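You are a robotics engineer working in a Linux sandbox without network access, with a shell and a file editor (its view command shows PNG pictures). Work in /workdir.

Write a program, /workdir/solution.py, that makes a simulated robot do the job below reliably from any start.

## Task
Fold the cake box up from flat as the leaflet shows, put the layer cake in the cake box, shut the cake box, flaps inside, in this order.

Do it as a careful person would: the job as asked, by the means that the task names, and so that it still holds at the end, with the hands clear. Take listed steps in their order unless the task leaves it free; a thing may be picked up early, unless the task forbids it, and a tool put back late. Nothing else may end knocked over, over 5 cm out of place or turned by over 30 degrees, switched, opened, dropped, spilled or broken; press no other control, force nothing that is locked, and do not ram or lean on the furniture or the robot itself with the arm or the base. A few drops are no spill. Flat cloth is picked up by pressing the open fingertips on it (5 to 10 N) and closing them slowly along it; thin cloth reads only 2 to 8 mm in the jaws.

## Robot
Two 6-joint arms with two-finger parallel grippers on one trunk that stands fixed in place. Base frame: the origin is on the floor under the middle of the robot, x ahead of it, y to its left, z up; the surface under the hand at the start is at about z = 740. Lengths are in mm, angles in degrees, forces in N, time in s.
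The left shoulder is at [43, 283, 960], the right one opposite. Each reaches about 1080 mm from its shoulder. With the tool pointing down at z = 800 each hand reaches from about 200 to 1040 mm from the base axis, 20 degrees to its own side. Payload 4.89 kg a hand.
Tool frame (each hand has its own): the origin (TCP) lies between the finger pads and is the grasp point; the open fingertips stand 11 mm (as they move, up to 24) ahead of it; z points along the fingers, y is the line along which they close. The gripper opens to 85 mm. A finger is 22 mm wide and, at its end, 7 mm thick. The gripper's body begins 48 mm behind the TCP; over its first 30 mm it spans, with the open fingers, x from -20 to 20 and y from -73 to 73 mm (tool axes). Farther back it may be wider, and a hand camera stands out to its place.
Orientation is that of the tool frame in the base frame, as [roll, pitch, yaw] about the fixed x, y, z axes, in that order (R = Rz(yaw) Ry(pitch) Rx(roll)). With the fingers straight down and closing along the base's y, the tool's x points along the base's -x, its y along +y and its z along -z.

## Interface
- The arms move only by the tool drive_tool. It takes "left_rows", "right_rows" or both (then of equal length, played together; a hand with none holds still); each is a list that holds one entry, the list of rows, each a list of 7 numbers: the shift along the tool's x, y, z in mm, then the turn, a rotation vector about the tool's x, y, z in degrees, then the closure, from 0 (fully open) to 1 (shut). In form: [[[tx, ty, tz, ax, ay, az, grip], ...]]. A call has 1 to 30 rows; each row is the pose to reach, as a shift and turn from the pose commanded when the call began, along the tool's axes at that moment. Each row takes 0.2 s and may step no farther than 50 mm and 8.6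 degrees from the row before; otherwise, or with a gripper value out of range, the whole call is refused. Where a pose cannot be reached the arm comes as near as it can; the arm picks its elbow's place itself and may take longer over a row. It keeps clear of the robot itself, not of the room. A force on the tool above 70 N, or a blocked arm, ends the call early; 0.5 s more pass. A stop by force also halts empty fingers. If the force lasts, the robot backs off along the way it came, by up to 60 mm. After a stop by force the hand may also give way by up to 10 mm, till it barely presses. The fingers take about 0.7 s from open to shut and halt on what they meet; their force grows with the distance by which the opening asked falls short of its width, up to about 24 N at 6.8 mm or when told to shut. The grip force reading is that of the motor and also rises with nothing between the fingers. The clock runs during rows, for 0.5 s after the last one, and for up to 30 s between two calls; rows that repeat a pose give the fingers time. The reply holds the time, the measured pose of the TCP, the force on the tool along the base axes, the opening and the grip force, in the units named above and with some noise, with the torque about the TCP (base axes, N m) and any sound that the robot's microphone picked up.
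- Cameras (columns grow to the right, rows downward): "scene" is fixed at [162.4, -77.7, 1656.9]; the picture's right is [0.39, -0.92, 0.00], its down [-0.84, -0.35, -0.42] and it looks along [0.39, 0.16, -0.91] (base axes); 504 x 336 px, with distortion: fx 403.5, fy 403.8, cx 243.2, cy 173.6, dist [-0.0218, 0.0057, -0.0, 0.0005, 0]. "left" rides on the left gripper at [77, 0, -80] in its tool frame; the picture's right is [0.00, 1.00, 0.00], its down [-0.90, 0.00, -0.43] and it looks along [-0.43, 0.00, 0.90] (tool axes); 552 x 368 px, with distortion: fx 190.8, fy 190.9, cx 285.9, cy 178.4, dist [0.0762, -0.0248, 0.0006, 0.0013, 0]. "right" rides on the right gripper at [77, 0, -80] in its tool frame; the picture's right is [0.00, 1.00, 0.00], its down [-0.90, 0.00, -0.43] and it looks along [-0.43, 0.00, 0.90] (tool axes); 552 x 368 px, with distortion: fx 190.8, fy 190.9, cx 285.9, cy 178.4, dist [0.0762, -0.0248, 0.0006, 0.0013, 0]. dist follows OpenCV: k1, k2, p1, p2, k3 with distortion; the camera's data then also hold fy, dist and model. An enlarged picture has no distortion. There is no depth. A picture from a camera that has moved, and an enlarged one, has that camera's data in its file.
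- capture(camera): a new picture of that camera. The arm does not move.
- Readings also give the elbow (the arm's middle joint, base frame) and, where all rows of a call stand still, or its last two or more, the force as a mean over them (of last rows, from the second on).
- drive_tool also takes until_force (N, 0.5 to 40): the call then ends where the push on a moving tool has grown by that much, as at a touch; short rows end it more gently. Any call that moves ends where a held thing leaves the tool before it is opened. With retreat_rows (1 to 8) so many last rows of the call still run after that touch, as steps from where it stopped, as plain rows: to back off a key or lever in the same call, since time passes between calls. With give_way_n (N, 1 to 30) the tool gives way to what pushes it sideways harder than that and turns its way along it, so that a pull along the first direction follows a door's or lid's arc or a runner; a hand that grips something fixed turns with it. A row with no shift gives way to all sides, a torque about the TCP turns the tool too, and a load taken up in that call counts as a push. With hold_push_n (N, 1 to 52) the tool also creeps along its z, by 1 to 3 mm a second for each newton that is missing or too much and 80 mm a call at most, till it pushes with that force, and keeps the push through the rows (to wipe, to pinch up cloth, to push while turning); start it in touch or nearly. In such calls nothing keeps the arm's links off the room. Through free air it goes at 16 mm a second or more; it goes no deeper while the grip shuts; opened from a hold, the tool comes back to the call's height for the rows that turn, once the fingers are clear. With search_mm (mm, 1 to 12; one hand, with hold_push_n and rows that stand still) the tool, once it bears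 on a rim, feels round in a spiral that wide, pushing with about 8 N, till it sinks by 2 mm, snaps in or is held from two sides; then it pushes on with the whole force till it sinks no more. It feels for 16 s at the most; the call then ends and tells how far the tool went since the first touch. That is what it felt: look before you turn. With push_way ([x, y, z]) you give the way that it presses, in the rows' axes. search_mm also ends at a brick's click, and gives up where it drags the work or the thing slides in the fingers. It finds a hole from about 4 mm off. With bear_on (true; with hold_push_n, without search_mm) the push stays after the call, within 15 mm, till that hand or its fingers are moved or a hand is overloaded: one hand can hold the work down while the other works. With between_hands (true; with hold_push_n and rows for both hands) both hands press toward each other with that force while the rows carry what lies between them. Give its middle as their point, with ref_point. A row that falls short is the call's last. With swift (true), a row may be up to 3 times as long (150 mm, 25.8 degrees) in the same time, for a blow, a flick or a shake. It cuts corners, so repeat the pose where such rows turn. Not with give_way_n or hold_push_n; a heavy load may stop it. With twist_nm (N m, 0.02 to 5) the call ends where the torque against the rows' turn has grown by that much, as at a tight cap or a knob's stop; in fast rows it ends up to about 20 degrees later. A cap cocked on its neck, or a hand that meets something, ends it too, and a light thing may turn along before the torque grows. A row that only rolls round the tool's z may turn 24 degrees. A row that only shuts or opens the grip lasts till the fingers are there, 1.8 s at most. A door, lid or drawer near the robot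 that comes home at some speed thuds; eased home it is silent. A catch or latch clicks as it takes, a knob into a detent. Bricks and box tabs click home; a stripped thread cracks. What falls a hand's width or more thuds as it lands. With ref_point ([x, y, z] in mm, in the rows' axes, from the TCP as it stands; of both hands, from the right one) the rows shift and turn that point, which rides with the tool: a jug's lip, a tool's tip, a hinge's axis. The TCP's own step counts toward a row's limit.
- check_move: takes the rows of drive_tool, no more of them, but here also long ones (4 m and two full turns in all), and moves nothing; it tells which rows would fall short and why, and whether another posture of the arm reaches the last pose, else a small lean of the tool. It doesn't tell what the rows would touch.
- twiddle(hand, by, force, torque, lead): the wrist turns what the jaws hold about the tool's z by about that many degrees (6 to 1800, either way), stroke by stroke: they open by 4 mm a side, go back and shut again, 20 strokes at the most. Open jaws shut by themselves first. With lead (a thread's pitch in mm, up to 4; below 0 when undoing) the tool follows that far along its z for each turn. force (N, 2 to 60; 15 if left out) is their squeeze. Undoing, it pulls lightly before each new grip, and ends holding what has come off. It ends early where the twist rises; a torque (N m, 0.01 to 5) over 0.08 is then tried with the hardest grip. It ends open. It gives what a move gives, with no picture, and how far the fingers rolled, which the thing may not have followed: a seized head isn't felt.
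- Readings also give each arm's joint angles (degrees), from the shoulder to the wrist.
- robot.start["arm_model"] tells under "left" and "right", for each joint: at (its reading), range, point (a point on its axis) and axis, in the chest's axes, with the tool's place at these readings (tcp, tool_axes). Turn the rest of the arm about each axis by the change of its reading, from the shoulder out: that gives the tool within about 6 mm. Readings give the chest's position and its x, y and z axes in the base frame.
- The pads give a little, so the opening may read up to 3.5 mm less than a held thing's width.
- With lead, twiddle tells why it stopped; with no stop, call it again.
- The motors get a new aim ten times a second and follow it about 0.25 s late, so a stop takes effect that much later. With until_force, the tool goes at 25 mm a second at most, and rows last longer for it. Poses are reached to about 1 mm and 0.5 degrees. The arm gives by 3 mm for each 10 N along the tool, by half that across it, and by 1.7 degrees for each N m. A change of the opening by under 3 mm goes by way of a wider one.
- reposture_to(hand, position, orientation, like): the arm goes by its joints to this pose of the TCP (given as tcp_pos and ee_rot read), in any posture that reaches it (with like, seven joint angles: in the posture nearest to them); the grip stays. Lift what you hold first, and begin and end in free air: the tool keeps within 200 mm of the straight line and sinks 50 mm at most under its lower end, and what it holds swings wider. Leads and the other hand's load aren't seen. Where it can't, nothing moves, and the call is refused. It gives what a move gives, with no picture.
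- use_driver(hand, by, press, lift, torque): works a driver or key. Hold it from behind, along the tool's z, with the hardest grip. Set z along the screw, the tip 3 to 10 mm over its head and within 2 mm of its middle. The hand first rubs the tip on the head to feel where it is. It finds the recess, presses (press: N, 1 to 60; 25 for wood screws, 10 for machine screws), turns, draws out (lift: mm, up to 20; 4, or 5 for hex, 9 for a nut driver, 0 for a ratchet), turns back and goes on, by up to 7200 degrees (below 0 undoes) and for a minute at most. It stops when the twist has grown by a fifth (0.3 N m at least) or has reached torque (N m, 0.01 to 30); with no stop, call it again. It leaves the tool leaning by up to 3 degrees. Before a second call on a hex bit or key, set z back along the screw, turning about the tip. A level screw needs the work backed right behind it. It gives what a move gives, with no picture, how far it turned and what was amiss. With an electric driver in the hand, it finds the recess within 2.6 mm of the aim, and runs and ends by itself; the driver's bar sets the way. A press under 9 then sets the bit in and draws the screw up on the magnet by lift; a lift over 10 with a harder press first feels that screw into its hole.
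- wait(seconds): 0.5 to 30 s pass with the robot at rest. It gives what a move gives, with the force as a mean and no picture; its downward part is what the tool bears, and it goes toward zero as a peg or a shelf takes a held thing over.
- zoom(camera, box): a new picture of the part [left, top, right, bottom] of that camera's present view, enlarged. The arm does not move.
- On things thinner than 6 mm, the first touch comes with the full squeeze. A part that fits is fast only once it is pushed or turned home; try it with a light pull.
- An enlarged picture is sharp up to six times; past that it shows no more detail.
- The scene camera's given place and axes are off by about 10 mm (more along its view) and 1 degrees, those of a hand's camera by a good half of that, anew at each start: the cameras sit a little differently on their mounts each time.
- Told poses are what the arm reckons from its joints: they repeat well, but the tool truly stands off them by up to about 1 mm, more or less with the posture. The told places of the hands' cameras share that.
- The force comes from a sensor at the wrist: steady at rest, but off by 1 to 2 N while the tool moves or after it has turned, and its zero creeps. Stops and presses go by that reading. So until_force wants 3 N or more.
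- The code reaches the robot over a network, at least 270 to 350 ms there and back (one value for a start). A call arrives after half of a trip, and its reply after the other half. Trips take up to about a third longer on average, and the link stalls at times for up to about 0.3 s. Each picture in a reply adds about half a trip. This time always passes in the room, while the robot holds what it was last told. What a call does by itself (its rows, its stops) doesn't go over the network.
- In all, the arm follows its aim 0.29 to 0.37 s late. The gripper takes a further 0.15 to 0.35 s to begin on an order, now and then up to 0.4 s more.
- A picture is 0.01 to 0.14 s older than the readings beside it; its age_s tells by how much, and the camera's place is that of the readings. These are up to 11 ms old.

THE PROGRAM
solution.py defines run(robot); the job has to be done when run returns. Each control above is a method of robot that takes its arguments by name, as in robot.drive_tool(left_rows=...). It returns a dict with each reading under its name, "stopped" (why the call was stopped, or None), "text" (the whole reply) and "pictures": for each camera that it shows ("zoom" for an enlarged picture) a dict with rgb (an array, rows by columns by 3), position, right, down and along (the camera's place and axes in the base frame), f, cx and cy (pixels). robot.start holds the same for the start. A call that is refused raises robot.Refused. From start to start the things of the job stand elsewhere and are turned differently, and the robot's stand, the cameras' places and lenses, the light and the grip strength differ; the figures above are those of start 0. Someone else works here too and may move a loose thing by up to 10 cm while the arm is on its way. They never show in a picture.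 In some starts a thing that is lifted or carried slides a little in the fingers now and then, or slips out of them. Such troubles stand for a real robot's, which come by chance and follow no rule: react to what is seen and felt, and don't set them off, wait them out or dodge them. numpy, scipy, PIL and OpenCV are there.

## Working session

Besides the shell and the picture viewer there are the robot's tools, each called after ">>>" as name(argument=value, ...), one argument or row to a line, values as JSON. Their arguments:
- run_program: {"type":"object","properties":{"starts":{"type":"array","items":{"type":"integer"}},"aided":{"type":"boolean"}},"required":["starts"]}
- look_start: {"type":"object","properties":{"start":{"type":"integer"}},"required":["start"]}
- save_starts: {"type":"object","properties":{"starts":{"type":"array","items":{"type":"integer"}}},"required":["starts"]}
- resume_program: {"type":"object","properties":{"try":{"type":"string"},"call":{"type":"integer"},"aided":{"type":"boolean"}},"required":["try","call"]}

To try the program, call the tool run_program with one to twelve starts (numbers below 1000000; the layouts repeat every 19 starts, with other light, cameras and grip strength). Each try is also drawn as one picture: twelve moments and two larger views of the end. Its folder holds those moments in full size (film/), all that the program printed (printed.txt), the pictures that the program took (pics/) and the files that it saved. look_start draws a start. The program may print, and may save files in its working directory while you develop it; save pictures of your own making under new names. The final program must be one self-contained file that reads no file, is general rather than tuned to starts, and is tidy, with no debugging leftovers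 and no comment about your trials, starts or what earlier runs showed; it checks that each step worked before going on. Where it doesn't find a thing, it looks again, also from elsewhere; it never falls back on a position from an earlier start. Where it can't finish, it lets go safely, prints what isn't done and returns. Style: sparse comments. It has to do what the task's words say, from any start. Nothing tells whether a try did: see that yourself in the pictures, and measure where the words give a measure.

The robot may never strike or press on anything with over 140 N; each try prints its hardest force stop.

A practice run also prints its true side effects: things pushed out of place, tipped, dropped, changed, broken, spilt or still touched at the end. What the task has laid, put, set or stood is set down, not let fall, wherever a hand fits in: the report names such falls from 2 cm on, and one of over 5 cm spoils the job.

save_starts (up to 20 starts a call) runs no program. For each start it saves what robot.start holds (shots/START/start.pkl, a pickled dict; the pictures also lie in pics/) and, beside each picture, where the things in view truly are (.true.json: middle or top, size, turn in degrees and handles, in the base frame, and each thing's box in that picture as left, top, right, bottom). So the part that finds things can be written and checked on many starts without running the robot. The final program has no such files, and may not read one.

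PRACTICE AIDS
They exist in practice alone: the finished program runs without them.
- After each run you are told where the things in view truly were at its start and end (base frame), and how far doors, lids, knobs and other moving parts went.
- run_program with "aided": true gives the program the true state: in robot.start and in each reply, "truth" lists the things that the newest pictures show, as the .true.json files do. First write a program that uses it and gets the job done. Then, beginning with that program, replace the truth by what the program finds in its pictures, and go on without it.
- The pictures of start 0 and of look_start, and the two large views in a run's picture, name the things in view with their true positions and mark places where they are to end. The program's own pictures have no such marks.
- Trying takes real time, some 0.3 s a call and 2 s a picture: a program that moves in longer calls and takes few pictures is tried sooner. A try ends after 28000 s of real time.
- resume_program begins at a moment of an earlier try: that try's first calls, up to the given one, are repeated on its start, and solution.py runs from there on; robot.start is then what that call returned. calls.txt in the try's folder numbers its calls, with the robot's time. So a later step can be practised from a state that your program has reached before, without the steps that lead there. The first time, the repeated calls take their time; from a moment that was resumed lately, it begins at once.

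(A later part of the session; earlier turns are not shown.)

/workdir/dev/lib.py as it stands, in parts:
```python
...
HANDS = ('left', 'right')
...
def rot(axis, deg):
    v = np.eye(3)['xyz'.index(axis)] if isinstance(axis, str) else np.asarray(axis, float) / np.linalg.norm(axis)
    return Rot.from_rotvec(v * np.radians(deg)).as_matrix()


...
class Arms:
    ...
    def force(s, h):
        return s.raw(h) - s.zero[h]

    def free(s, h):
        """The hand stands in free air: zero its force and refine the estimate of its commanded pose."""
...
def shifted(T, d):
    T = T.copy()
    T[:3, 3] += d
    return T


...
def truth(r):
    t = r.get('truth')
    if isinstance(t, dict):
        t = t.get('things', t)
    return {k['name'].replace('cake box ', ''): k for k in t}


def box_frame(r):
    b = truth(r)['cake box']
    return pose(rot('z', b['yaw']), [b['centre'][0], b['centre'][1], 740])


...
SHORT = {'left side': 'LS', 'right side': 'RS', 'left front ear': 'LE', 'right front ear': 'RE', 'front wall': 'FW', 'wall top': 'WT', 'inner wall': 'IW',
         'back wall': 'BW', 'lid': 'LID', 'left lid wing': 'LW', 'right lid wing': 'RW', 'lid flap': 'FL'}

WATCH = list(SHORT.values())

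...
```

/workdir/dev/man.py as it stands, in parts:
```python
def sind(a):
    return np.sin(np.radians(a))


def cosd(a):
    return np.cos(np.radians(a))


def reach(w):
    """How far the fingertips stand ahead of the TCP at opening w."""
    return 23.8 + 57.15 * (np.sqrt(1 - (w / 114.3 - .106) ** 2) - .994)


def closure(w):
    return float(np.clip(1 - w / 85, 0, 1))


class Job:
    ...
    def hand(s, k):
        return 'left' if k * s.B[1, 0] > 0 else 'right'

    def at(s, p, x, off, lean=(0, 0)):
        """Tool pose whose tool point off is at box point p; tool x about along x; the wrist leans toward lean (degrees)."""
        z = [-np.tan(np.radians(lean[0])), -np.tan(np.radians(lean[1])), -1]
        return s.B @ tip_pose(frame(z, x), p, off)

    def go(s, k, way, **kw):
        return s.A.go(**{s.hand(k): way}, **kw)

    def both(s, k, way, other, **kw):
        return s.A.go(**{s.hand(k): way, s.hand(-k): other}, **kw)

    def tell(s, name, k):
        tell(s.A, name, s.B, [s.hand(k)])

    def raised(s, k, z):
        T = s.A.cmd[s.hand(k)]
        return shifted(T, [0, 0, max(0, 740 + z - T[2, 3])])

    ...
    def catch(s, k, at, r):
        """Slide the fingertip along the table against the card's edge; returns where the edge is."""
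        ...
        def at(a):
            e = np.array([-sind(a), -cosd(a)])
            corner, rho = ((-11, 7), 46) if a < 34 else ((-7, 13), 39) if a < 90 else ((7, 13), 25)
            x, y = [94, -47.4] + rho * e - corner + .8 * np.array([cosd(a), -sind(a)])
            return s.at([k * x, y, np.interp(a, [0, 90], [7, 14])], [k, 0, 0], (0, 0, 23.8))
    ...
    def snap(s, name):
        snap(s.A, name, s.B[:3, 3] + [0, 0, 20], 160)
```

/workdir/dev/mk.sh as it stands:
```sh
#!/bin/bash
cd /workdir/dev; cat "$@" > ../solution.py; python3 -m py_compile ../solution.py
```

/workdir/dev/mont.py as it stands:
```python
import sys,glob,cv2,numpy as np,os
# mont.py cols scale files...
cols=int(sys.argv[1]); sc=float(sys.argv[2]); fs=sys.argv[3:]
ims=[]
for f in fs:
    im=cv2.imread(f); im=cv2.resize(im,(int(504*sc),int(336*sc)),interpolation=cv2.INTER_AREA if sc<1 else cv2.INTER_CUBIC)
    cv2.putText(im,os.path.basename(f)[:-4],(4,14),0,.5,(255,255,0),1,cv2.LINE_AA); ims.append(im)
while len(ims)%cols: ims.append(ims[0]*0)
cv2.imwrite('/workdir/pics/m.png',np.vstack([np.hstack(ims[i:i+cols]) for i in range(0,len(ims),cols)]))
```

>>> resume_program(
  try="032_start18",
  call=92,
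  aided=true,
)

```text
start 18: the program crashed; ended at 230 s after 16 calls; force stops 0; side effects: cake box lid is still touched; picture: runs/033_start18/film.png
truly, at the start (base frame, mm): cake box middle [515.0, 159.0, 741.0], turned 94.0 degrees; layer cake middle [536.0, -103.0, 767.0], turned 105.0 degrees; cake box inside top [514.0, 159.0, 742.0], turned 94.0 degrees; cake board middle [536.0, -103.0, 746.0], turned 101.0 degrees; cake box left side middle [524.0, 47.0, 741.0], turned to -0.0 degrees (shut 90.0, open 0.0); cake box left front ear middle [598.0, 53.0, 741.0], turned to -0.0 degrees (shut 90.0, open 0.0); cake box right front ear middle [580.0, 276.0, 741.0], turned to -0.0 degrees (shut 90.0, open 0.0); cake box right side middle [506.0, 271.0, 741.0], turned to -0.0 degrees (shut 90.0, open 0.0); cake box left lid wing middle [383.0, 46.0, 741.0], turned to 0.0 degrees (shut 90.0, open 0.0); box leaflet middle [830.0, 229.0, 873.0], turned -84.0 degrees; cake box front wall middle [586.0, 164.0, 741.0], turned to -0.0 degrees (shut 90.0, open 0.0); cake box wall top middle [609.0, 166.0, 741.0], turned to -0.0 degrees (shut 90.0, open 0.0); cake box inner wall middle [632.0, 168.0, 741.0], turned to -0.0 degrees (shut 90.0, open 0.0); cake box back wall middle [445.0, 153.0, 741.0], turned to 0.0 degrees (shut 90.0, open 0.0); cake box right lid wing middle [367.0, 250.0, 741.0], turned to 0.0 degrees (shut 90.0, open 0.0); cake box lid middle [378.0, 148.0, 741.0], turned to 0.0 degrees (shut 90.0, open 0.0)
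truly, at the end (base frame, mm): cake box middle [523.0, 161.0, 741.0], turned 95.0 degrees; cake box inside top [522.0, 161.0, 742.0], turned 95.0 degrees; cake box right side middle [515.0, 251.0, 762.0], turned to 89.4 degrees (shut 90.0, open 0.0); cake box right lid wing middle [476.0, 256.0, 784.0], turned to 39.3 degrees (shut 90.0, open 0.0); cake box left lid wing middle [494.0, 58.0, 784.0], turned to 39.3 degrees (shut 90.0, open 0.0); cake box left side middle [531.0, 70.0, 762.0], turned to 89.4 degrees (shut 90.0, open 0.0); cake box lid flap middle [531.0, 161.0, 806.0], turned to 64.6 degrees (shut 90.0, open 0.0); cake box lid middle [478.0, 157.0, 790.0], turned to 111.6 degrees (shut 90.0, open 0.0); cake box wall top middle [570.0, 165.0, 783.0], turned to 92.5 degrees (shut 90.0, open 0.0); cake box inner wall middle [567.0, 165.0, 762.0], turned to 86.5 degrees (shut 90.0, open 0.0); cake box front wall middle [573.0, 165.0, 762.0], turned to 89.3 degrees (shut 90.0, open 0.0); cake box back wall middle [456.0, 155.0, 753.0], turned to 35.4 degrees (shut 90.0, open 0.0); cake board middle [536.0, -103.0, 746.0], turned 101.0 degrees; box leaflet middle [830.0, 229.0, 873.0], turned -84.0 degrees
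truly, parts that move: cake box left side turns from 90 (shut) to 0 (open) degrees: -0 at the start, -0 to 89.5 on the way, 89.4 at the end; cake box left front ear turns from 90 (shut) to 0 (open) degrees: -0 at the start, -0 to -0 on the way, -0 at the end; cake box right front ear turns from 90 (shut) to 0 (open) degrees: -0 at the start, -0 to -0 on the way, -0 at the end; cake box right side turns from 90 (shut) to 0 (open) degrees: -0 at the start, -0 to 89.5 on the way, 89.4 at the end; cake box left lid wing turns from 90 (shut) to 0 (open) degrees: 0 at the start, 0 to 45 on the way, 39.3 at the end; cake box front wall turns from 90 (shut) to 0 (open) degrees: -0 at the start, -0 to 89.3 on the way, 89.3 at the end; cake box wall top turns from 90 (shut) to 0 (open) degrees: -0 at the start, -0 to 92.6 on the way, 92.5 at the end; cake box inner wall turns from 90 (shut) to 0 (open) degrees: -0 at the start, -0 to 86.5 on the way, 86.5 at the end
hold t=204 l p[55.5 -52.6 66.9] f[0.8 2.3 23.6] box 522,161,742 y95 t1 LS=90 RS=90 FW=89 WT=92 IW=86 BW=-1 LW=45 RW=43 FL=70
   catch z -0.0 d 127.0 at [130.1 0.2] push 6.1 fz 1.3
up 20 t=214 r p[-71.0 182.3 64.9] f[-1.2 3.4 0.5] w50.4 box 523,161,741 y95 t0 LS=90 RS=89 FW=89 WT=92 IW=86 BW=10 LID=12 LW=45 RW=43 FL=70
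up 50 t=216 r p[-70.1 143.8 119.7] f[-0.6 0.9 0.1] w50.4 box 523,161,741 y95 t1 LS=90 RS=89 FW=89 WT=92 IW=86 BW=29 LID=26 LW=45 RW=43 FL=65
up 84 t=218 r p[-70.1 74.3 147.8] f[0.2 0.1 0.9] w50.4 box 523,161,741 y95 t0 LS=89 RS=89 FW=89 WT=93 IW=86 BW=54 LID=39 LW=45 RW=43 FL=65
63 t=220 r p[-70.2 34.7 113.3] f[0.6 -0.6 1.3] w50.4 box 523,161,741 y95 t0 LS=89 RS=89 FW=89 WT=93 IW=86 BW=28 LID=101 LW=45 RW=43 FL=65
wings t=226 r p[-77.3 22.0 105.1] f[-0.3 -1.5 0.4] w50.4 box 523,161,741 y95 t0 LS=89 RS=89 FW=89 WT=92 IW=86 BW=26 LID=102 LW=45 RW=43 FL=65
  > g1 box 523,161,741 y95 t0 LS=89 RS=89 FW=89 WT=92 IW=86 BW=26 LID=102 LW=45 RW=43 FL=65
33 t=229 r p[-76.5 -2.7 88.7] f[-0.1 -0.5 0.2] w50.4 box 523,161,741 y95 t0 LS=89 RS=89 FW=89 WT=92 IW=86 BW=35 LID=112 LW=39 RW=39 FL=65
  > g2 box 523,161,741 y95 t0 LS=89 RS=89 FW=89 WT=92 IW=86 BW=35 LID=112 LW=39 RW=39 FL=65
Traceback (most recent call last):
  File "solution.py", line 433, in run
    shut(J)
    ~~~~^^^
  File "solution.py", line 414, in shut
    assert min(truth(A.r)[n + ' lid wing']['now'] for n in HANDS) > 75
           ^^^^^^^^^^^^^^^^^^^^^^^^^^^^^^^^^^^^^^^^^^^^^^^^^^^^^^^^^^^
AssertionError
```

```bash
cd /workdir; cat > dev/e18b.py <<'E'

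def lid_point(b, l, t, s):
    a = 180 - b - l
    return 49.6 + 42 * cosd(b) - t * cosd(a) - s * sind(a), .8 + 42 * sind(b) + t * sind(a) - s * cosd(a)


def crease(J):
    robot, A = J.robot, J.A
    k = -1 if J.hand(-1) == 'left' else 1
    j = -k
    v = 1 if J.B[0, 1] < 0 else -1
    lid = lambda y, z: J.at([j * 30, y, z], [0, v, 0], (-11 * v, 0, 23.8))
    hold = lambda y, z: (J.at([k * 55, y, z], [0, v, 0], (11 * v, 0, 23.8)), 1)
    J.both(j, [(lid(100, 110), 1), lid(212, 70), lid(212, 8)], [J.raised(k, 200), hold(-40.5, 90), hold(-40.5, 50)])
    for h in HANDS: A.free(h)
    J.go(k, [A.cmd[J.hand(k)]] * 5, hold_push_n=25, bear_on=True)
    J.tell('hold', k)
    J.go(j, [lid(192, 8)], step=10)
    edge, d, z = J.catch(j, lambda d, z: lid(49.6 + d, z), 134.8)
    off = min(0, edge + .5 - 134.8)
    def arc(a):
        R = np.interp(a, [10, 45], [d - off, 133.8])
        return lid(49.6 + off + R * cosd(a) + np.interp(a, [45, 90], [0, .8]), R * sind(a) + .4 + z - np.interp(a, [60, 90], [0, 7]))
    for part in ((1, 2.5, 5, 9, 14, 20, 27, 34, 42, 50), (58, 66, 78, 90)):
        J.go(j, [arc(a) for a in part])
        J.tell(f'up {part[-1]}', j)
    over = lambda l: lid(*(np.array(lid_point(92, l, 83, -.8)) + [off, 0]))
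    J.go(j, [over(l) for l in (8, 18, 28, 38, 48, 48)], step=12)
    J.tell('over', j)
    J.go(j, [over(28), over(0), arc(70), lid(160, 110)])
    J.go(k, [hold(-40.5, 60), hold(-60, 100)])
    J.snap('k1')


def shut(J):
    robot, A = J.robot, J.A
    J.B = box_frame(robot.capture(camera='scene'))
    k = -1 if J.hand(-1) == 'left' else 1
    j = -k
    v = 1 if J.B[0, 1] < 0 else -1
    W = 50
    def over(b, l, t=60, f=1, s=-.8, x=45.4):
        return J.at([j * x, *lid_point(b, l, t, s)], rot('z', -j * 28 * f) @ [0, v, 0], (-11 * v, -j * v * W / 2, reach(W)), (15 * f * j, 0)), closure(W)
    guide = lambda b, l, x=88: (J.at([k * x, *lid_point(b, l, 60, 25)], [k, 0, 0], (-11, 0, 23.8), (15 * k, 0)), 1)
    horn = lambda y, z: (J.at([k * 50, y, z], [0, v, 0], (11 * v, 0, 23.8)), 1)
    T, g = over(56, 39, 56, 0, -70)
    G = guide(56, 39, 135)[0]
    J.both(j, [(T, g), T, over(56, 39, 56, 0)], [(shifted(G, J.B[:3, 1] * -70), 1), G, G])
    for h in HANDS: A.free(h)
    J.tell('behind', j)
    J.both(k, [guide(56, 39)] * 2, [over(56, 39, 56)] * 2, step=12)
    J.tell('wings', j)
    J.snap('g1')
    for way in ([(63, 43), (69, 48)], [(75, 53), (80, 58), (85, 63)]):
        J.both(k, [guide(*p) for p in way], [over(*p, t=59) for p in way], step=8)
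        J.tell(f'{way[-1]}', j)
    J.snap('g2')
    assert min(truth(A.r)[n + ' lid wing']['now'] for n in HANDS) > 75
    G = guide(85, 63, 120)[0]
    J.both(k, [G, shifted(G, J.B[:3, 1] * -85), horn(-85, 49), horn(-39, 49)], [over(85, 63, f=.5)] + [over(85, 63, f=0)] * 3, step=20)
    J.tell('flap', j)
    J.go(j, [over(*p, f=0) for p in ((88, 66), (90, 70), (91, 73))], step=8)
    J.tell('in', j)
    if A.force(J.hand(j))[2] > 12: return
    J.go(k, [horn(-52, 50), horn(-62, 70), horn(-62, 150)])
    J.go(j, [over(*p, t=62, f=0) for p in ((92, 80), (92, 87), (92, 93), (92, 93))], step=5)
    J.tell('shut', j)
    J.go(j, [shifted(A.cmd[J.hand(j)], [0, 0, 15]), J.raised(j, 150)], step=10)
    J.tell('off', j)
    J.snap('c3')
    A.r = robot.wait(seconds=10)
    J.snap('c4')
E
cat > dev/e18.py <<'E'

def run(robot):
    J = Job(robot)
    for h in HANDS: J.A.free(h)
    crease(J)
    shut(J)
E
sh dev/mk.sh lib.py man.py e18b.py e18.py
```

```text
(no output)
```

>>> resume_program(
  try="032_start18",
  call=92,
  aided=true,
)

```text
start 18: the program crashed; ended at 233 s after 18 calls; force stops 0; side effects: cake box right dust is still touched; cake box left dust is still touched; picture: runs/034_start18/film.png
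truly, at the start (base frame, mm): cake box middle [515.0, 159.0, 741.0], turned 94.0 degrees; layer cake middle [536.0, -103.0, 767.0], turned 105.0 degrees; cake box inside top [514.0, 159.0, 742.0], turned 94.0 degrees; cake board middle [536.0, -103.0, 746.0], turned 101.0 degrees; cake box left side middle [524.0, 47.0, 741.0], turned to -0.0 degrees (shut 90.0, open 0.0); cake box left front ear middle [598.0, 53.0, 741.0], turned to -0.0 degrees (shut 90.0, open 0.0); cake box right front ear middle [580.0, 276.0, 741.0], turned to -0.0 degrees (shut 90.0, open 0.0); cake box right side middle [506.0, 271.0, 741.0], turned to -0.0 degrees (shut 90.0, open 0.0); cake box left lid wing middle [383.0, 46.0, 741.0], turned to 0.0 degrees (shut 90.0, open 0.0); box leaflet middle [830.0, 229.0, 873.0], turned -84.0 degrees; cake box front wall middle [586.0, 164.0, 741.0], turned to -0.0 degrees (shut 90.0, open 0.0); cake box wall top middle [609.0, 166.0, 741.0], turned to -0.0 degrees (shut 90.0, open 0.0); cake box inner wall middle [632.0, 168.0, 741.0], turned to -0.0 degrees (shut 90.0, open 0.0); cake box back wall middle [445.0, 153.0, 741.0], turned to 0.0 degrees (shut 90.0, open 0.0); cake box right lid wing middle [367.0, 250.0, 741.0], turned to 0.0 degrees (shut 90.0, open 0.0); cake box lid middle [378.0, 148.0, 741.0], turned to 0.0 degrees (shut 90.0, open 0.0)
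truly, at the end (base frame, mm): cake box middle [556.0, 170.0, 741.0], turned 107.0 degrees; layer cake middle [554.0, 169.0, 757.0], turned 108.0 degrees; cake box inside top [555.0, 169.0, 742.0], turned 107.0 degrees; cake box right lid wing middle [514.0, 245.0, 803.0], turned to 102.8 degrees (shut 90.0, open 0.0); cake box left lid wing middle [567.0, 73.0, 804.0], turned to 57.3 degrees (shut 90.0, open 0.0); cake box right side middle [529.0, 257.0, 762.0], turned to 89.4 degrees (shut 90.0, open 0.0); cake box left side middle [583.0, 83.0, 762.0], turned to 89.4 degrees (shut 90.0, open 0.0); cake box lid middle [528.0, 161.0, 812.0], turned to 66.2 degrees (shut 90.0, open 0.0); cake box lid flap middle [575.0, 176.0, 848.0], turned to 26.3 degrees (shut 90.0, open 0.0); cake box back wall middle [502.0, 153.0, 761.0], turned to 70.9 degrees (shut 90.0, open 0.0); cake box wall top middle [601.0, 184.0, 783.0], turned to 92.5 degrees (shut 90.0, open 0.0); cake box inner wall middle [599.0, 183.0, 762.0], turned to 86.5 degrees (shut 90.0, open 0.0); cake box front wall middle [603.0, 185.0, 762.0], turned to 89.3 degrees (shut 90.0, open 0.0); cake board middle [536.0, -103.0, 746.0], turned 101.0 degrees; box leaflet middle [830.0, 229.0, 873.0], turned -84.0 degrees
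truly, parts that move: cake box left side turns from 90 (shut) to 0 (open) degrees: -0 at the start, -0 to 89.5 on the way, 89.4 at the end; cake box left front ear turns from 90 (shut) to 0 (open) degrees: -0 at the start, -0 to -0 on the way, -0 at the end; cake box right front ear turns from 90 (shut) to 0 (open) degrees: -0 at the start, -0 to -0 on the way, -0 at the end; cake box right side turns from 90 (shut) to 0 (open) degrees: -0 at the start, -0 to 89.5 on the way, 89.4 at the end; cake box left lid wing turns from 90 (shut) to 0 (open) degrees: 0 at the start, 0 to 73.9 on the way, 57.3 at the end; cake box front wall turns from 90 (shut) to 0 (open) degrees: -0 at the start, -0 to 90.6 on the way, 89.3 at the end; cake box wall top turns from 90 (shut) to 0 (open) degrees: -0 at the start, -0 to 92.6 on the way, 92.5 at the end; cake box inner wall turns from 90 (shut) to 0 (open) degrees: -0 at the start, -0 to 86.5 on the way, 86.5 at the end
hold t=204 l p[55.4 -52.5 66.9] f[1.3 2.8 23.7] box 518,159,742 y95 t1 LS=90 RS=90 FW=89 WT=92 IW=86 LW=45 RW=43 FL=64
   catch z -0.2 d 132.6 at [134.6 0.1] push 6.1 fz 3.9
up 50 t=212 r p[-29.7 147.1 126.5] f[-0.6 1.5 -0.5] box 519,159,742 y95 t1 LS=90 RS=90 FW=89 WT=92 IW=86 BW=38 LID=15 LW=45 RW=43 FL=64
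up 90 t=213 r p[-30.4 61.7 150.5] f[-0.9 0.6 0.3] box 519,159,742 y95 t1 LS=90 RS=90 FW=89 WT=93 IW=86 BW=70 LID=27 LW=45 RW=43 FL=64
over t=217 r p[-30.7 -3.1 120.0] f[-0.0 0.9 -0.1] box 527,157,741 y100 t0 LS=90 RS=89 FW=91 WT=93 IW=86 BW=66 LID=75 LW=45 RW=43 FL=-4
  > k1 box 527,157,741 y100 t0 LS=89 RS=89 FW=89 WT=92 IW=86 BW=40 LID=36 LW=45 RW=43 FL=26
behind t=226 r p[-70.7 79.7 111.9] f[0.0 0.0 0.0] w50.0 box 527,157,741 y100 t0 LS=89 RS=89 FW=89 WT=92 IW=86 BW=53 LID=44 LW=45 RW=43 FL=26
wings t=228 r p[-78.2 67.3 104.6] f[-4.5 -0.3 1.3] w50.8 box 527,158,742 y100 t1 LS=89 RS=89 FW=89 WT=92 IW=86 BW=57 LID=56 LW=74 RW=86 FL=26
  > g1 box 527,158,742 y100 t1 LS=89 RS=89 FW=89 WT=92 IW=86 BW=57 LID=56 LW=74 RW=86 FL=26
(69, 48) t=230 r p[-77.9 37.5 106.0] f[-3.8 -0.0 1.3] w50.4 box 539,161,741 y102 t0 LS=89 RS=89 FW=89 WT=92 IW=86 BW=69 LID=53 LW=70 RW=92 FL=26
(85, 63) t=233 r p[-77.4 2.3 87.6] f[-3.3 -0.6 1.6] w50.4 box 556,170,741 y107 t0 LS=89 RS=89 FW=89 WT=92 IW=86 BW=71 LID=66 LW=57 RW=103 FL=26
  > g2 box 556,170,741 y107 t0 LS=89 RS=89 FW=89 WT=92 IW=86 BW=71 LID=66 LW=57 RW=103 FL=26
Traceback (most recent call last):
  File "solution.py", line 458, in run
    shut(J)
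    ~~~~^^^
  File "solution.py", line 438, in shut
    assert min(truth(A.r)[n + ' lid wing']['now'] for n in HANDS) > 75
           ^^^^^^^^^^^^^^^^^^^^^^^^^^^^^^^^^^^^^^^^^^^^^^^^^^^^^^^^^^^
AssertionError
```

```bash
cd /workdir; python3 - <<'E'
s=open('dev/e18b.py').read()
s=s.replace("hold = lambda y, z: (J.at([k * 55, y, z], [0, v, 0], (11 * v, 0, 23.8)), 1)","hold = lambda y, z: (J.at([k * 55, y, z], [0, v, 0], (-3 * v, 0, 23.8), (0, -22)), 1)")
s=s.replace("hold(-40.5, 90), hold(-40.5, 50)","hold(-50, 90), hold(-50, 50)").replace("[hold(-40.5, 60), hold(-60, 100)]","[hold(-52, 62), hold(-60, 100)]")
s=s.replace("J.go(k, [A.cmd[J.hand(k)]] * 5, hold_push_n=25, bear_on=True)","J.go(k, [A.cmd[J.hand(k)]] * 5, hold_push_n=22, bear_on=True, push_way=[float(q) for q in -A.cmd[J.hand(k)][2, :3]])")
s=s.replace("""    J.go(j, [over(l) for l in (8, 18, 28, 38, 48, 48)], step=12)
    J.tell('over', j)
""","""    for part in ((8, 18, 28), (38, 48, 48)):
        J.go(j, [over(l) for l in part], step=12)
        J.tell('over', j)
""")
s=s.replace("def over(b, l, t=60,","def over(b, l, t=66,").replace("56, 39, 56","58, 41, 63").replace("guide(56, 39","guide(58, 41").replace("t=59","t=65").replace("t=62","t=68")
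open('dev/e18b.py','w').write(s)
E
sh dev/mk.sh lib.py man.py e18b.py e18.py
```

```text
(no output)
```

>>> resume_program(
  try="032_start18",
  call=92,
  aided=true,
)

```text
start 18: the program crashed; ended at 236 s after 20 calls; force stops 0; side effects: cake box right dust is still touched; cake box left dust is still touched; picture: runs/035_start18/film.png
truly, at the start (base frame, mm): cake box middle [515.0, 159.0, 741.0], turned 94.0 degrees; layer cake middle [536.0, -103.0, 767.0], turned 105.0 degrees; cake box inside top [514.0, 159.0, 742.0], turned 94.0 degrees; cake board middle [536.0, -103.0, 746.0], turned 101.0 degrees; cake box left side middle [524.0, 47.0, 741.0], turned to -0.0 degrees (shut 90.0, open 0.0); cake box left front ear middle [598.0, 53.0, 741.0], turned to -0.0 degrees (shut 90.0, open 0.0); cake box right front ear middle [580.0, 276.0, 741.0], turned to -0.0 degrees (shut 90.0, open 0.0); cake box right side middle [506.0, 271.0, 741.0], turned to -0.0 degrees (shut 90.0, open 0.0); cake box left lid wing middle [383.0, 46.0, 741.0], turned to 0.0 degrees (shut 90.0, open 0.0); box leaflet middle [830.0, 229.0, 873.0], turned -84.0 degrees; cake box front wall middle [586.0, 164.0, 741.0], turned to -0.0 degrees (shut 90.0, open 0.0); cake box wall top middle [609.0, 166.0, 741.0], turned to -0.0 degrees (shut 90.0, open 0.0); cake box inner wall middle [632.0, 168.0, 741.0], turned to -0.0 degrees (shut 90.0, open 0.0); cake box back wall middle [445.0, 153.0, 741.0], turned to 0.0 degrees (shut 90.0, open 0.0); cake box right lid wing middle [367.0, 250.0, 741.0], turned to 0.0 degrees (shut 90.0, open 0.0); cake box lid middle [378.0, 148.0, 741.0], turned to 0.0 degrees (shut 90.0, open 0.0)
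truly, at the end (base frame, mm): cake box middle [533.0, 167.0, 741.0], turned 106.0 degrees; layer cake middle [531.0, 166.0, 757.0], turned 107.0 degrees; cake box inside top [531.0, 167.0, 742.0], turned 106.0 degrees; cake box right lid wing middle [505.0, 247.0, 809.0], turned to 99.8 degrees (shut 90.0, open 0.0); cake box left lid wing middle [553.0, 74.0, 810.0], turned to 61.8 degrees (shut 90.0, open 0.0); cake box right side middle [507.0, 254.0, 762.0], turned to 89.4 degrees (shut 90.0, open 0.0); cake box left side middle [558.0, 79.0, 762.0], turned to 89.4 degrees (shut 90.0, open 0.0); cake box lid middle [516.0, 162.0, 817.0], turned to 39.5 degrees (shut 90.0, open 0.0); cake box lid flap middle [561.0, 175.0, 847.0], turned to 62.5 degrees (shut 90.0, open 0.0); cake box wall top middle [578.0, 180.0, 783.0], turned to 92.5 degrees (shut 90.0, open 0.0); cake box back wall middle [486.0, 153.0, 762.0], turned to 92.1 degrees (shut 90.0, open 0.0); cake box inner wall middle [575.0, 179.0, 762.0], turned to 86.6 degrees (shut 90.0, open 0.0); cake box front wall middle [580.0, 181.0, 762.0], turned to 89.3 degrees (shut 90.0, open 0.0); cake board middle [536.0, -103.0, 746.0], turned 101.0 degrees; box leaflet middle [830.0, 229.0, 873.0], turned -84.0 degrees
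truly, parts that move: cake box left side turns from 90 (shut) to 0 (open) degrees: -0 at the start, -0 to 89.5 on the way, 89.4 at the end; cake box left front ear turns from 90 (shut) to 0 (open) degrees: -0 at the start, -0 to -0 on the way, -0 at the end; cake box right front ear turns from 90 (shut) to 0 (open) degrees: -0 at the start, -0 to -0 on the way, -0 at the end; cake box right side turns from 90 (shut) to 0 (open) degrees: -0 at the start, -0 to 89.5 on the way, 89.4 at the end; cake box left lid wing turns from 90 (shut) to 0 (open) degrees: 0 at the start, 0 to 61.8 on the way, 61.8 at the end; cake box front wall turns from 90 (shut) to 0 (open) degrees: -0 at the start, -0 to 89.4 on the way, 89.3 at the end; cake box wall top turns from 90 (shut) to 0 (open) degrees: -0 at the start, -0 to 92.5 on the way, 92.5 at the end; cake box inner wall turns from 90 (shut) to 0 (open) degrees: -0 at the start, -0 to 86.6 on the way, 86.6 at the end
hold t=204 l p[55.1 -57.3 66.1] f[0.9 0.8 21.3] box 518,159,742 y95 t1 LS=90 RS=90 FW=89 WT=92 IW=86 LW=45 RW=43 FL=64
   catch z 0.0 d 131.4 at [134.2 0.2] push 7.5 fz 3.2
up 50 t=213 r p[-29.9 146.9 126.7] f[-0.8 0.9 0.4] box 520,159,742 y95 t1 LS=90 RS=90 FW=89 WT=92 IW=86 BW=37 LID=15 LW=45 RW=43 FL=64
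up 90 t=215 r p[-30.2 62.0 150.8] f[-0.0 0.9 0.9] box 520,159,742 y95 t1 LS=90 RS=90 FW=89 WT=92 IW=86 BW=72 LID=24 LW=45 RW=43 FL=64
over t=217 r p[-29.7 18.8 138.9] f[0.1 1.0 1.4] box 520,159,741 y95 t1 LS=90 RS=89 FW=89 WT=92 IW=86 BW=92 LID=26 LW=45 RW=43 FL=64
over t=219 r p[-30.2 -2.4 121.4] f[-0.9 6.2 4.1] box 520,159,741 y95 t0 LS=90 RS=89 FW=89 WT=92 IW=86 BW=92 LID=46 LW=45 RW=43 FL=62
  > k1 box 520,159,741 y95 t0 LS=89 RS=89 FW=89 WT=92 IW=86 BW=46 LID=20 LW=45 RW=43 FL=63
behind t=229 r p[-70.3 74.1 119.1] f[0.0 0.0 0.0] w50.4 box 520,159,741 y95 t0 LS=89 RS=89 FW=89 WT=92 IW=86 BW=66 LID=27 LW=45 RW=43 FL=62
wings t=231 r p[-77.4 61.6 112.4] f[-2.0 -0.4 -0.6] w50.8 box 529,170,741 y103 t0 LS=89 RS=89 FW=89 WT=92 IW=86 BW=63 LID=28 LW=54 RW=98 FL=62
  > g1 box 529,170,741 y103 t0 LS=89 RS=89 FW=89 WT=92 IW=86 BW=63 LID=28 LW=54 RW=98 FL=62
(69, 48) t=233 r p[-77.4 34.2 110.7] f[-1.4 -0.4 -0.3] w50.4 box 530,169,741 y104 t0 LS=89 RS=89 FW=89 WT=92 IW=86 BW=77 LID=31 LW=51 RW=100 FL=62
(85, 63) t=235 r p[-77.2 -2.7 90.4] f[-1.6 -0.5 -0.2] w50.4 box 533,167,741 y106 t0 LS=89 RS=89 FW=89 WT=92 IW=86 BW=92 LID=40 LW=62 RW=100 FL=62
  > g2 box 533,167,741 y106 t0 LS=89 RS=89 FW=89 WT=92 IW=86 BW=92 LID=40 LW=62 RW=100 FL=62
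Traceback (most recent call last):
  File "solution.py", line 459, in run
    shut(J)
    ~~~~^^^
  File "solution.py", line 439, in shut
    assert min(truth(A.r)[n + ' lid wing']['now'] for n in HANDS) > 75
           ^^^^^^^^^^^^^^^^^^^^^^^^^^^^^^^^^^^^^^^^^^^^^^^^^^^^^^^^^^^
AssertionError
```

```bash
cd /workdir; python3 dev/mont.py 3 1 runs/035_start18/k1.png runs/035_start18/g1.png runs/035_start18/g2.png; sed -n 93,115p runs/035_start18/calls.txt | tr '\n' ';'
```

```text
93 201.6 s drive_tool;94 203.7 s drive_tool;95 205.3 s drive_tool;96 206.9 s drive_tool;97 208.6 s drive_tool;98 210.2 s drive_tool;99 213.2 s drive_tool;100 215.1 s drive_tool;101 217.3 s drive_tool;102 219.3 s drive_tool;103 221.8 s drive_tool;104 223.3 s drive_tool;105 223.7 s zoom;106 224.3 s capture;107 228.6 s drive_tool;108 230.7 s drive_tool;109 231.0 s zoom;110 233.0 s drive_tool;111 235.3 s drive_tool;112 235.7 s zoom;
```

View /workdir/pics/m.png

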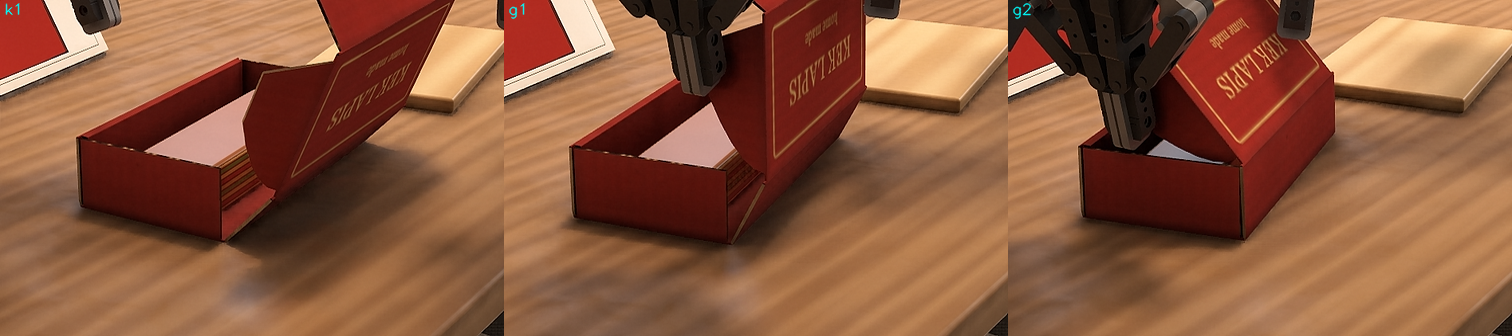

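```bash
cd /workdir; python3 - <<'E'
s=open('dev/e18b.py').read()
a=s.index("    T, g = over(58"); b=s.index("    J.snap('g2')")
s=s[:a]+"""    T, g = over(66, 30, 66, 1, -75, 76)
    G = guide(66, 30, 130)[0]
    J.both(j, [(T, g), T, over(66, 30, 64, x=76)], [(shifted(G, J.B[:3, 1] * -70), 1), G, guide(66, 30, 118.6)])
    for h in HANDS: A.free(h)
    J.tell('behind', j)
    J.both(k, [guide(66, 30)] * 2, [over(66, 30, 64)] * 2, step=8)
    J.tell('wings', j)
    J.snap('g1')
    for way in ([(72, 35), (79, 41)], [(85, 47), (89, 53), (91, 57)]):
        J.both(k, [guide(*p) for p in way], [over(*p, t=65) for p in way], step=8)
        J.tell(f'{way[-1]}', j)
"""+s[b:]
s=s.replace("85, 63","91, 57").replace("((88, 66), (90, 70), (91, 73))","((92, 62), (92, 68), (92, 72))")
open('dev/e18b.py','w').write(s)
E
cat > dev/e18.py <<'E'

def run(robot):
    J = Job(robot)
    for h in HANDS: J.A.free(h)
    shut(J)
E
sh dev/mk.sh lib.py man.py e18b.py e18.py
```

```text
(no output)
```

>>> resume_program(
  try="035_start18",
  call=104,
  aided=true,
)

```text
start 18: the program crashed; ended at 238 s after 9 calls; force stops 0; side effects: cake box lid is still touched; cake box right dust is still touched; cake box left dust is still touched; picture: runs/036_start18/film.png
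truly, at the start (base frame, mm): cake box middle [515.0, 159.0, 741.0], turned 94.0 degrees; layer cake middle [536.0, -103.0, 767.0], turned 105.0 degrees; cake box inside top [514.0, 159.0, 742.0], turned 94.0 degrees; cake board middle [536.0, -103.0, 746.0], turned 101.0 degrees; cake box left side middle [524.0, 47.0, 741.0], turned to -0.0 degrees (shut 90.0, open 0.0); cake box left front ear middle [598.0, 53.0, 741.0], turned to -0.0 degrees (shut 90.0, open 0.0); cake box right front ear middle [580.0, 276.0, 741.0], turned to -0.0 degrees (shut 90.0, open 0.0); cake box right side middle [506.0, 271.0, 741.0], turned to -0.0 degrees (shut 90.0, open 0.0); cake box left lid wing middle [383.0, 46.0, 741.0], turned to 0.0 degrees (shut 90.0, open 0.0); box leaflet middle [830.0, 229.0, 873.0], turned -84.0 degrees; cake box front wall middle [586.0, 164.0, 741.0], turned to -0.0 degrees (shut 90.0, open 0.0); cake box wall top middle [609.0, 166.0, 741.0], turned to -0.0 degrees (shut 90.0, open 0.0); cake box inner wall middle [632.0, 168.0, 741.0], turned to -0.0 degrees (shut 90.0, open 0.0); cake box back wall middle [445.0, 153.0, 741.0], turned to 0.0 degrees (shut 90.0, open 0.0); cake box right lid wing middle [367.0, 250.0, 741.0], turned to 0.0 degrees (shut 90.0, open 0.0); cake box lid middle [378.0, 148.0, 741.0], turned to 0.0 degrees (shut 90.0, open 0.0)
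truly, at the end (base frame, mm): cake box middle [534.0, 168.0, 741.0], turned 106.0 degrees; layer cake middle [532.0, 167.0, 757.0], turned 108.0 degrees; cake box inside top [533.0, 167.0, 742.0], turned 106.0 degrees; cake box right lid wing middle [505.0, 247.0, 811.0], turned to 101.0 degrees (shut 90.0, open 0.0); cake box left lid wing middle [554.0, 75.0, 812.0], turned to 61.5 degrees (shut 90.0, open 0.0); cake box right side middle [508.0, 255.0, 762.0], turned to 89.4 degrees (shut 90.0, open 0.0); cake box left side middle [559.0, 80.0, 762.0], turned to 90.0 degrees (shut 90.0, open 0.0); cake box lid middle [516.0, 162.0, 819.0], turned to 37.3 degrees (shut 90.0, open 0.0); cake box lid flap middle [560.0, 175.0, 850.0], turned to 62.5 degrees (shut 90.0, open 0.0); cake box wall top middle [580.0, 181.0, 783.0], turned to 92.4 degrees (shut 90.0, open 0.0); cake box back wall middle [487.0, 154.0, 762.0], turned to 92.0 degrees (shut 90.0, open 0.0); cake box inner wall middle [577.0, 180.0, 762.0], turned to 86.6 degrees (shut 90.0, open 0.0); cake box front wall middle [582.0, 182.0, 762.0], turned to 89.3 degrees (shut 90.0, open 0.0); cake board middle [536.0, -103.0, 746.0], turned 101.0 degrees; box leaflet middle [830.0, 229.0, 873.0], turned -84.0 degrees
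truly, parts that move: cake box left side turns from 90 (shut) to 0 (open) degrees: -0 at the start, -0 to 90 on the way, 90 at the end; cake box left front ear turns from 90 (shut) to 0 (open) degrees: -0 at the start, -0 to -0 on the way, -0 at the end; cake box right front ear turns from 90 (shut) to 0 (open) degrees: -0 at the start, -0 to -0 on the way, -0 at the end; cake box right side turns from 90 (shut) to 0 (open) degrees: -0 at the start, -0 to 89.5 on the way, 89.4 at the end; cake box left lid wing turns from 90 (shut) to 0 (open) degrees: 0 at the start, 0 to 74.5 on the way, 61.5 at the end; cake box front wall turns from 90 (shut) to 0 (open) degrees: -0 at the start, -0 to 89.4 on the way, 89.3 at the end; cake box wall top turns from 90 (shut) to 0 (open) degrees: -0 at the start, -0 to 92.5 on the way, 92.4 at the end; cake box inner wall turns from 90 (shut) to 0 (open) degrees: -0 at the start, -0 to 86.6 on the way, 86.6 at the end
behind t=228 r p[-107.5 59.4 115.9] f[0.0 0.0 0.0] w50.4 box 520,159,741 y95 t0 LS=89 RS=89 FW=89 WT=92 IW=86 BW=68 LID=27 LW=45 RW=43 FL=62
wings t=230 r p[-77.9 59.8 115.8] f[-2.4 0.0 0.0] w50.8 box 522,166,741 y99 t0 LS=89 RS=89 FW=89 WT=92 IW=86 BW=64 LID=27 LW=74 RW=99 FL=62
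  > g1 box 522,166,741 y99 t0 LS=89 RS=89 FW=89 WT=92 IW=86 BW=64 LID=27 LW=74 RW=99 FL=62
(79, 41) t=233 r p[-77.6 24.8 111.9] f[-0.6 -0.0 0.4] w50.8 box 526,166,741 y101 t0 LS=89 RS=89 FW=89 WT=92 IW=86 BW=81 LID=28 LW=73 RW=100 FL=62
(91, 57) t=237 r p[-77.5 -6.4 93.8] f[-4.0 4.4 11.5] w50.0 box 531,166,741 y104 t0 LS=89 RS=89 FW=89 WT=92 IW=87 BW=92 LID=39 LW=68 RW=100 FL=62
  > g2 box 534,168,741 y106 t0 LS=90 RS=89 FW=89 WT=92 IW=87 BW=92 LID=37 LW=62 RW=101 FL=62
Traceback (most recent call last):
  File "solution.py", line 458, in run
    shut(J)
    ~~~~^^^
  File "solution.py", line 439, in shut
    assert min(truth(A.r)[n + ' lid wing']['now'] for n in HANDS) > 75
           ^^^^^^^^^^^^^^^^^^^^^^^^^^^^^^^^^^^^^^^^^^^^^^^^^^^^^^^^^^^
AssertionError
```

```bash
cd /workdir; python3 - <<'E'
s=open('dev/e18b.py').read()
a=s.index("def shut(J)")
s=s[:a]+'''def shut(J):
    robot, A = J.robot, J.A
    J.B = box_frame(robot.capture(camera='scene'))
    k = -1 if J.hand(-1) == 'left' else 1
    v = 1 if J.B[0, 1] < 0 else -1
    W = 50
    def over(j, b, l, t=65, f=1, s=-.8, x=43.5):
        return J.at([j * x, *lid_point(b, l, t, s)], rot('z', -j * 28 * f) @ [0, v, 0], (-11 * v, -j * v * W / 2, reach(W)), (15 * f * j, 0))
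    pair = lambda way, **kw: J.both(k, [(over(k, *p), closure(W)) for p in way], [(over(-k, *p), closure(W)) for p in way], **kw)
    horn = lambda y, z: (J.at([k * 50, y, z], [0, v, 0], (11 * v, 0, 23.8)), 1)
    T = [shifted(over(j, 66, 30, 66, 1, -75, 76), [0, 0, 0]) for j in (k, -k)]
    J.both(k, [(shifted(T[0], J.B[:3, :3] @ [k * 70, -190, 0]), closure(W)), shifted(T[0], J.B[:3, :3] @ [k * 70, 0, 0]), T[0]], [(T[1], closure(W))])
    for h in HANDS: A.free(h)
    pair([(66, 30, 64, 1, -.8, 76)] * 2, step=15)
    tell(A, 'behind', J.B)
    for x in (62, 52, 43.5):
        pair([(66, 30, 64, 1, -.8, x)] * 2, step=8)
        tell(A, f'wings {x}', J.B)
    J.snap('g1')
    for way in ([(72, 35), (79, 41)], [(85, 47), (89, 53), (91, 57)]):
        pair(way, step=8)
        tell(A, f'{way[-1]}', J.B)
    J.snap('g2')
    assert min(truth(A.r)[n + ' lid wing']['now'] for n in HANDS) > 75
    j = -k
    G = shifted(A.cmd[J.hand(k)], J.B[:3, :3] @ [k * 12, 0, 45])
    J.both(k, [shifted(A.cmd[J.hand(k)], J.B[:3, :3] @ [k * 8, 0, 6]), G, shifted(G, J.B[:3, :3] @ [0, -90, 10]), horn(-88, 49), horn(-39, 49)], [over(j, 91, 57, f=.5, x=47)] + [over(j, 91, 57, f=0, x=47)] * 4, step=20)
    J.tell('flap', j)
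    J.go(j, [over(j, *p, f=0, x=47) for p in ((92, 62), (92, 68), (92, 72))], step=8)
    J.tell('in', j)
    if A.force(J.hand(j))[2] > 12: return
    J.go(k, [horn(-52, 50), horn(-62, 70), horn(-62, 150)])
    J.go(j, [over(j, *p, t=68, f=0, x=47) for p in ((92, 80), (92, 87), (92, 93), (92, 93))], step=5)
    J.tell('shut', j)
    J.go(j, [shifted(A.cmd[J.hand(j)], [0, 0, 15]), J.raised(j, 150)], step=10)
    J.tell('off', j)
    J.snap('c3')
    A.r = robot.wait(seconds=10)
    J.snap('c4')
'''
open('dev/e18b.py','w').write(s)
s=open('dev/lib.py').read()
s=s.replace("WATCH = list(SHORT.values())","WATCH = ['BW', 'LID', 'LW', 'RW', 'FL']")
open('dev/lib.py','w').write(s)
E
sh dev/mk.sh lib.py man.py e18b.py e18.py
```

```text
(no output)
```

>>> resume_program(
  try="035_start18",
  call=104,
  aided=true,
)

```text
start 18: the program ran to its end; ended at 269 s after 23 calls; force stops 0; side effects: cake box flap is still touched; picture: runs/037_start18/film.png
truly, at the start (base frame, mm): cake box middle [515.0, 159.0, 741.0], turned 94.0 degrees; layer cake middle [536.0, -103.0, 767.0], turned 105.0 degrees; cake box inside top [514.0, 159.0, 742.0], turned 94.0 degrees; cake board middle [536.0, -103.0, 746.0], turned 101.0 degrees; cake box left side middle [524.0, 47.0, 741.0], turned to -0.0 degrees (shut 90.0, open 0.0); cake box left front ear middle [598.0, 53.0, 741.0], turned to -0.0 degrees (shut 90.0, open 0.0); cake box right front ear middle [580.0, 276.0, 741.0], turned to -0.0 degrees (shut 90.0, open 0.0); cake box right side middle [506.0, 271.0, 741.0], turned to -0.0 degrees (shut 90.0, open 0.0); cake box left lid wing middle [383.0, 46.0, 741.0], turned to 0.0 degrees (shut 90.0, open 0.0); box leaflet middle [830.0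, 229.0, 873.0], turned -84.0 degrees; cake box front wall middle [586.0, 164.0, 741.0], turned to -0.0 degrees (shut 90.0, open 0.0); cake box wall top middle [609.0, 166.0, 741.0], turned to -0.0 degrees (shut 90.0, open 0.0); cake box inner wall middle [632.0, 168.0, 741.0], turned to -0.0 degrees (shut 90.0, open 0.0); cake box back wall middle [445.0, 153.0, 741.0], turned to 0.0 degrees (shut 90.0, open 0.0); cake box right lid wing middle [367.0, 250.0, 741.0], turned to 0.0 degrees (shut 90.0, open 0.0); cake box lid middle [378.0, 148.0, 741.0], turned to 0.0 degrees (shut 90.0, open 0.0)
truly, at the end (base frame, mm): cake box middle [534.0, 152.0, 741.0], turned 115.0 degrees; layer cake middle [533.0, 151.0, 757.0], turned 115.0 degrees; cake box inside top [533.0, 152.0, 742.0], turned 115.0 degrees; cake box lid flap middle [520.0, 145.0, 866.0], turned to 53.6 degrees (shut 90.0, open 0.0); cake box left lid wing middle [535.0, 39.0, 822.0], turned to 9.7 degrees (shut 90.0, open 0.0); cake box lid middle [488.0, 130.0, 820.0], turned to 51.5 degrees (shut 90.0, open 0.0); cake box left side middle [573.0, 70.0, 762.0], turned to 89.3 degrees (shut 90.0, open 0.0); cake box wall top middle [577.0, 172.0, 783.0], turned to 92.4 degrees (shut 90.0, open 0.0); cake box back wall middle [480.0, 127.0, 760.0], turned to 62.0 degrees (shut 90.0, open 0.0); cake box inner wall middle [575.0, 171.0, 762.0], turned to 86.7 degrees (shut 90.0, open 0.0); cake box front wall middle [579.0, 173.0, 762.0], turned to 89.3 degrees (shut 90.0, open 0.0); cake box right lid wing middle [447.0, 224.0, 822.0], turned to 10.0 degrees (shut 90.0, open 0.0); cake box right side middle [495.0, 235.0, 762.0], turned to 89.3 degrees (shut 90.0, open 0.0); cake board middle [536.0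, -103.0, 746.0], turned 101.0 degrees; box leaflet middle [830.0, 229.0, 873.0], turned -84.0 degrees
truly, parts that move: cake box left side turns from 90 (shut) to 0 (open) degrees: -0 at the start, -0 to 89.4 on the way, 89.3 at the end; cake box left front ear turns from 90 (shut) to 0 (open) degrees: -0 at the start, -0 to -0 on the way, -0 at the end; cake box right front ear turns from 90 (shut) to 0 (open) degrees: -0 at the start, -0 to -0 on the way, -0 at the end; cake box right side turns from 90 (shut) to 0 (open) degrees: -0 at the start, -0 to 89.4 on the way, 89.3 at the end; cake box left lid wing turns from 90 (shut) to 0 (open) degrees: 0 at the start, -9.6 to 101 on the way, 9.7 at the end; cake box front wall turns from 90 (shut) to 0 (open) degrees: -0 at the start, -0 to 89.3 on the way, 89.3 at the end; cake box wall top turns from 90 (shut) to 0 (open) degrees: -0 at the start, -0 to 92.5 on the way, 92.4 at the end; cake box inner wall turns from 90 (shut) to 0 (open) degrees: -0 at the start, -0 to 86.7 on the way, 86.7 at the end
behind t=230 l p[107.3 58.9 116.6] f[-0.3 0.0 -0.3] w50.4 | r p[-107.8 59.2 116.0] f[-0.5 0.3 0.2] w50.0 box 520,159,741 y95 t0 BW=69 LID=27 LW=45 RW=43 FL=63
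wings 62 t=231 l p[93.0 59.0 117.0] f[0.1 -0.3 0.5] w50.4 | r p[-93.9 59.6 116.1] f[-0.9 0.2 -0.3] w50.0 box 520,159,741 y95 t0 BW=69 LID=26 LW=53 RW=54 FL=63
wings 52 t=233 l p[83.3 59.2 117.0] f[1.5 0.1 -0.4] w50.4 | r p[-83.9 59.6 116.1] f[-2.8 0.2 0.2] w50.4 box 520,158,741 y95 t0 BW=69 LID=26 LW=73 RW=71 FL=63
wings 43.5 t=234 l p[75.5 58.8 116.9] f[2.3 0.3 0.2] w50.8 | r p[-75.6 59.4 116.2] f[-3.1 -0.9 -0.1] w50.4 box 521,156,741 y95 t0 BW=68 LID=26 LW=100 RW=84 FL=63
  > g1 box 521,156,741 y95 t0 BW=68 LID=26 LW=101 RW=84 FL=63
(79, 41) t=238 l p[74.4 23.9 112.4] f[1.1 -0.8 0.7] w50.4 | r p[-76.0 23.8 111.7] f[-2.0 0.3 0.1] w50.4 box 534,157,741 y95 t0 BW=82 LID=25 LW=100 RW=86 FL=63
(91, 57) t=240 l p[74.6 -7.8 91.6] f[1.0 0.3 0.3] w50.8 | r p[-75.2 -7.1 91.9] f[-2.7 0.6 2.0] w50.4 box 539,158,741 y94 t0 BW=92 LID=42 LW=101 RW=86 FL=63
  > g2 box 539,158,741 y94 t0 BW=92 LID=42 LW=101 RW=86 FL=63
flap t=245 r p[-72.2 5.1 99.5] f[-1.1 1.0 2.8] w50.8 box 534,154,741 y113 t0 BW=92 LID=36 LW=58 RW=49 FL=94
in t=247 r p[-71.2 -3.3 85.4] f[1.0 1.6 8.1] w51.2 box 534,152,741 y115 t0 BW=92 LID=55 LW=35 RW=34 FL=100
shut t=252 r p[-70.8 -8.9 65.6] f[-0.0 1.8 16.0] w51.6 box 534,152,741 y115 t0 BW=92 LID=84 LW=-10 RW=-7 FL=36
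   stop: stopped in row 4 (right hand): the held thing left the tool; the comma
off t=256 r p[-72.0 -8.1 150.2] f[0.4 1.2 0.5] w50.0 box 534,152,741 y115 t0 BW=62 LID=52 LW=10 RW=10 FL=53
  > c3 box 534,152,741 y115 t0 BW=62 LID=52 LW=10 RW=10 FL=53
  > c4 box 534,152,741 y115 t0 BW=62 LID=52 LW=10 RW=10 FL=54
```

```bash
cd /workdir; python3 - <<'E'
s=open('dev/e18b.py').read()
s=s.replace("(-3 * v, 0, 23.8), (0, -22))","(5 * v, 0, 23.8), (0, -27))").replace("hold(-50, 90), hold(-50, 50)","hold(-50, 90), hold(-50, 49)")
s=s.replace("((8, 18, 28), (38, 48, 48))","((8, 18, 28, 38, 48), (54, 59, 59))").replace("[over(28), over(0), arc(70)","[over(44), over(28), over(0), arc(70)")
a=s.index("    T = [shifted(over(j")
s=s[:a]+'''    T = [over(j, 60, 38, 66, 1, -75, 76) for j in (k, -k)]
    J.both(k, [(shifted(T[0], J.B[:3, :3] @ [k * 70, -190, 0]), closure(W)), shifted(T[0], J.B[:3, :3] @ [k * 70, 0, 0]), T[0]], [(T[1], closure(W))])
    for h in HANDS: A.free(h)
    pair([(60, 38, 64, 1, -.8, 76)] * 2, step=15)
    tell(A, 'behind', J.B)
    pair([(60, 38, 64, 1, -.8, 44)] * 2, step=8)
    tell(A, 'wings', J.B)
    for way in ([(65, 41), (70, 45)], [(75, 49), (80, 53)], [(84, 58), (87, 63)]):
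        pair(way, step=8)
        tell(A, f'{way[-1]}', J.B)
    J.snap('g2')
    pair([(87, 63, 65, 1, -.8, 56)] * 2, step=4)
    tell(A, 'let wings go', J.B)
'''
open('dev/e18b.py','w').write(s)
E
cat > dev/e18.py <<'E'

def run(robot):
    J = Job(robot)
    for h in HANDS: J.A.free(h)
    crease(J)
    shut(J)
E
sh dev/mk.sh lib.py man.py e18b.py e18.py
```

```text
(no output)
```

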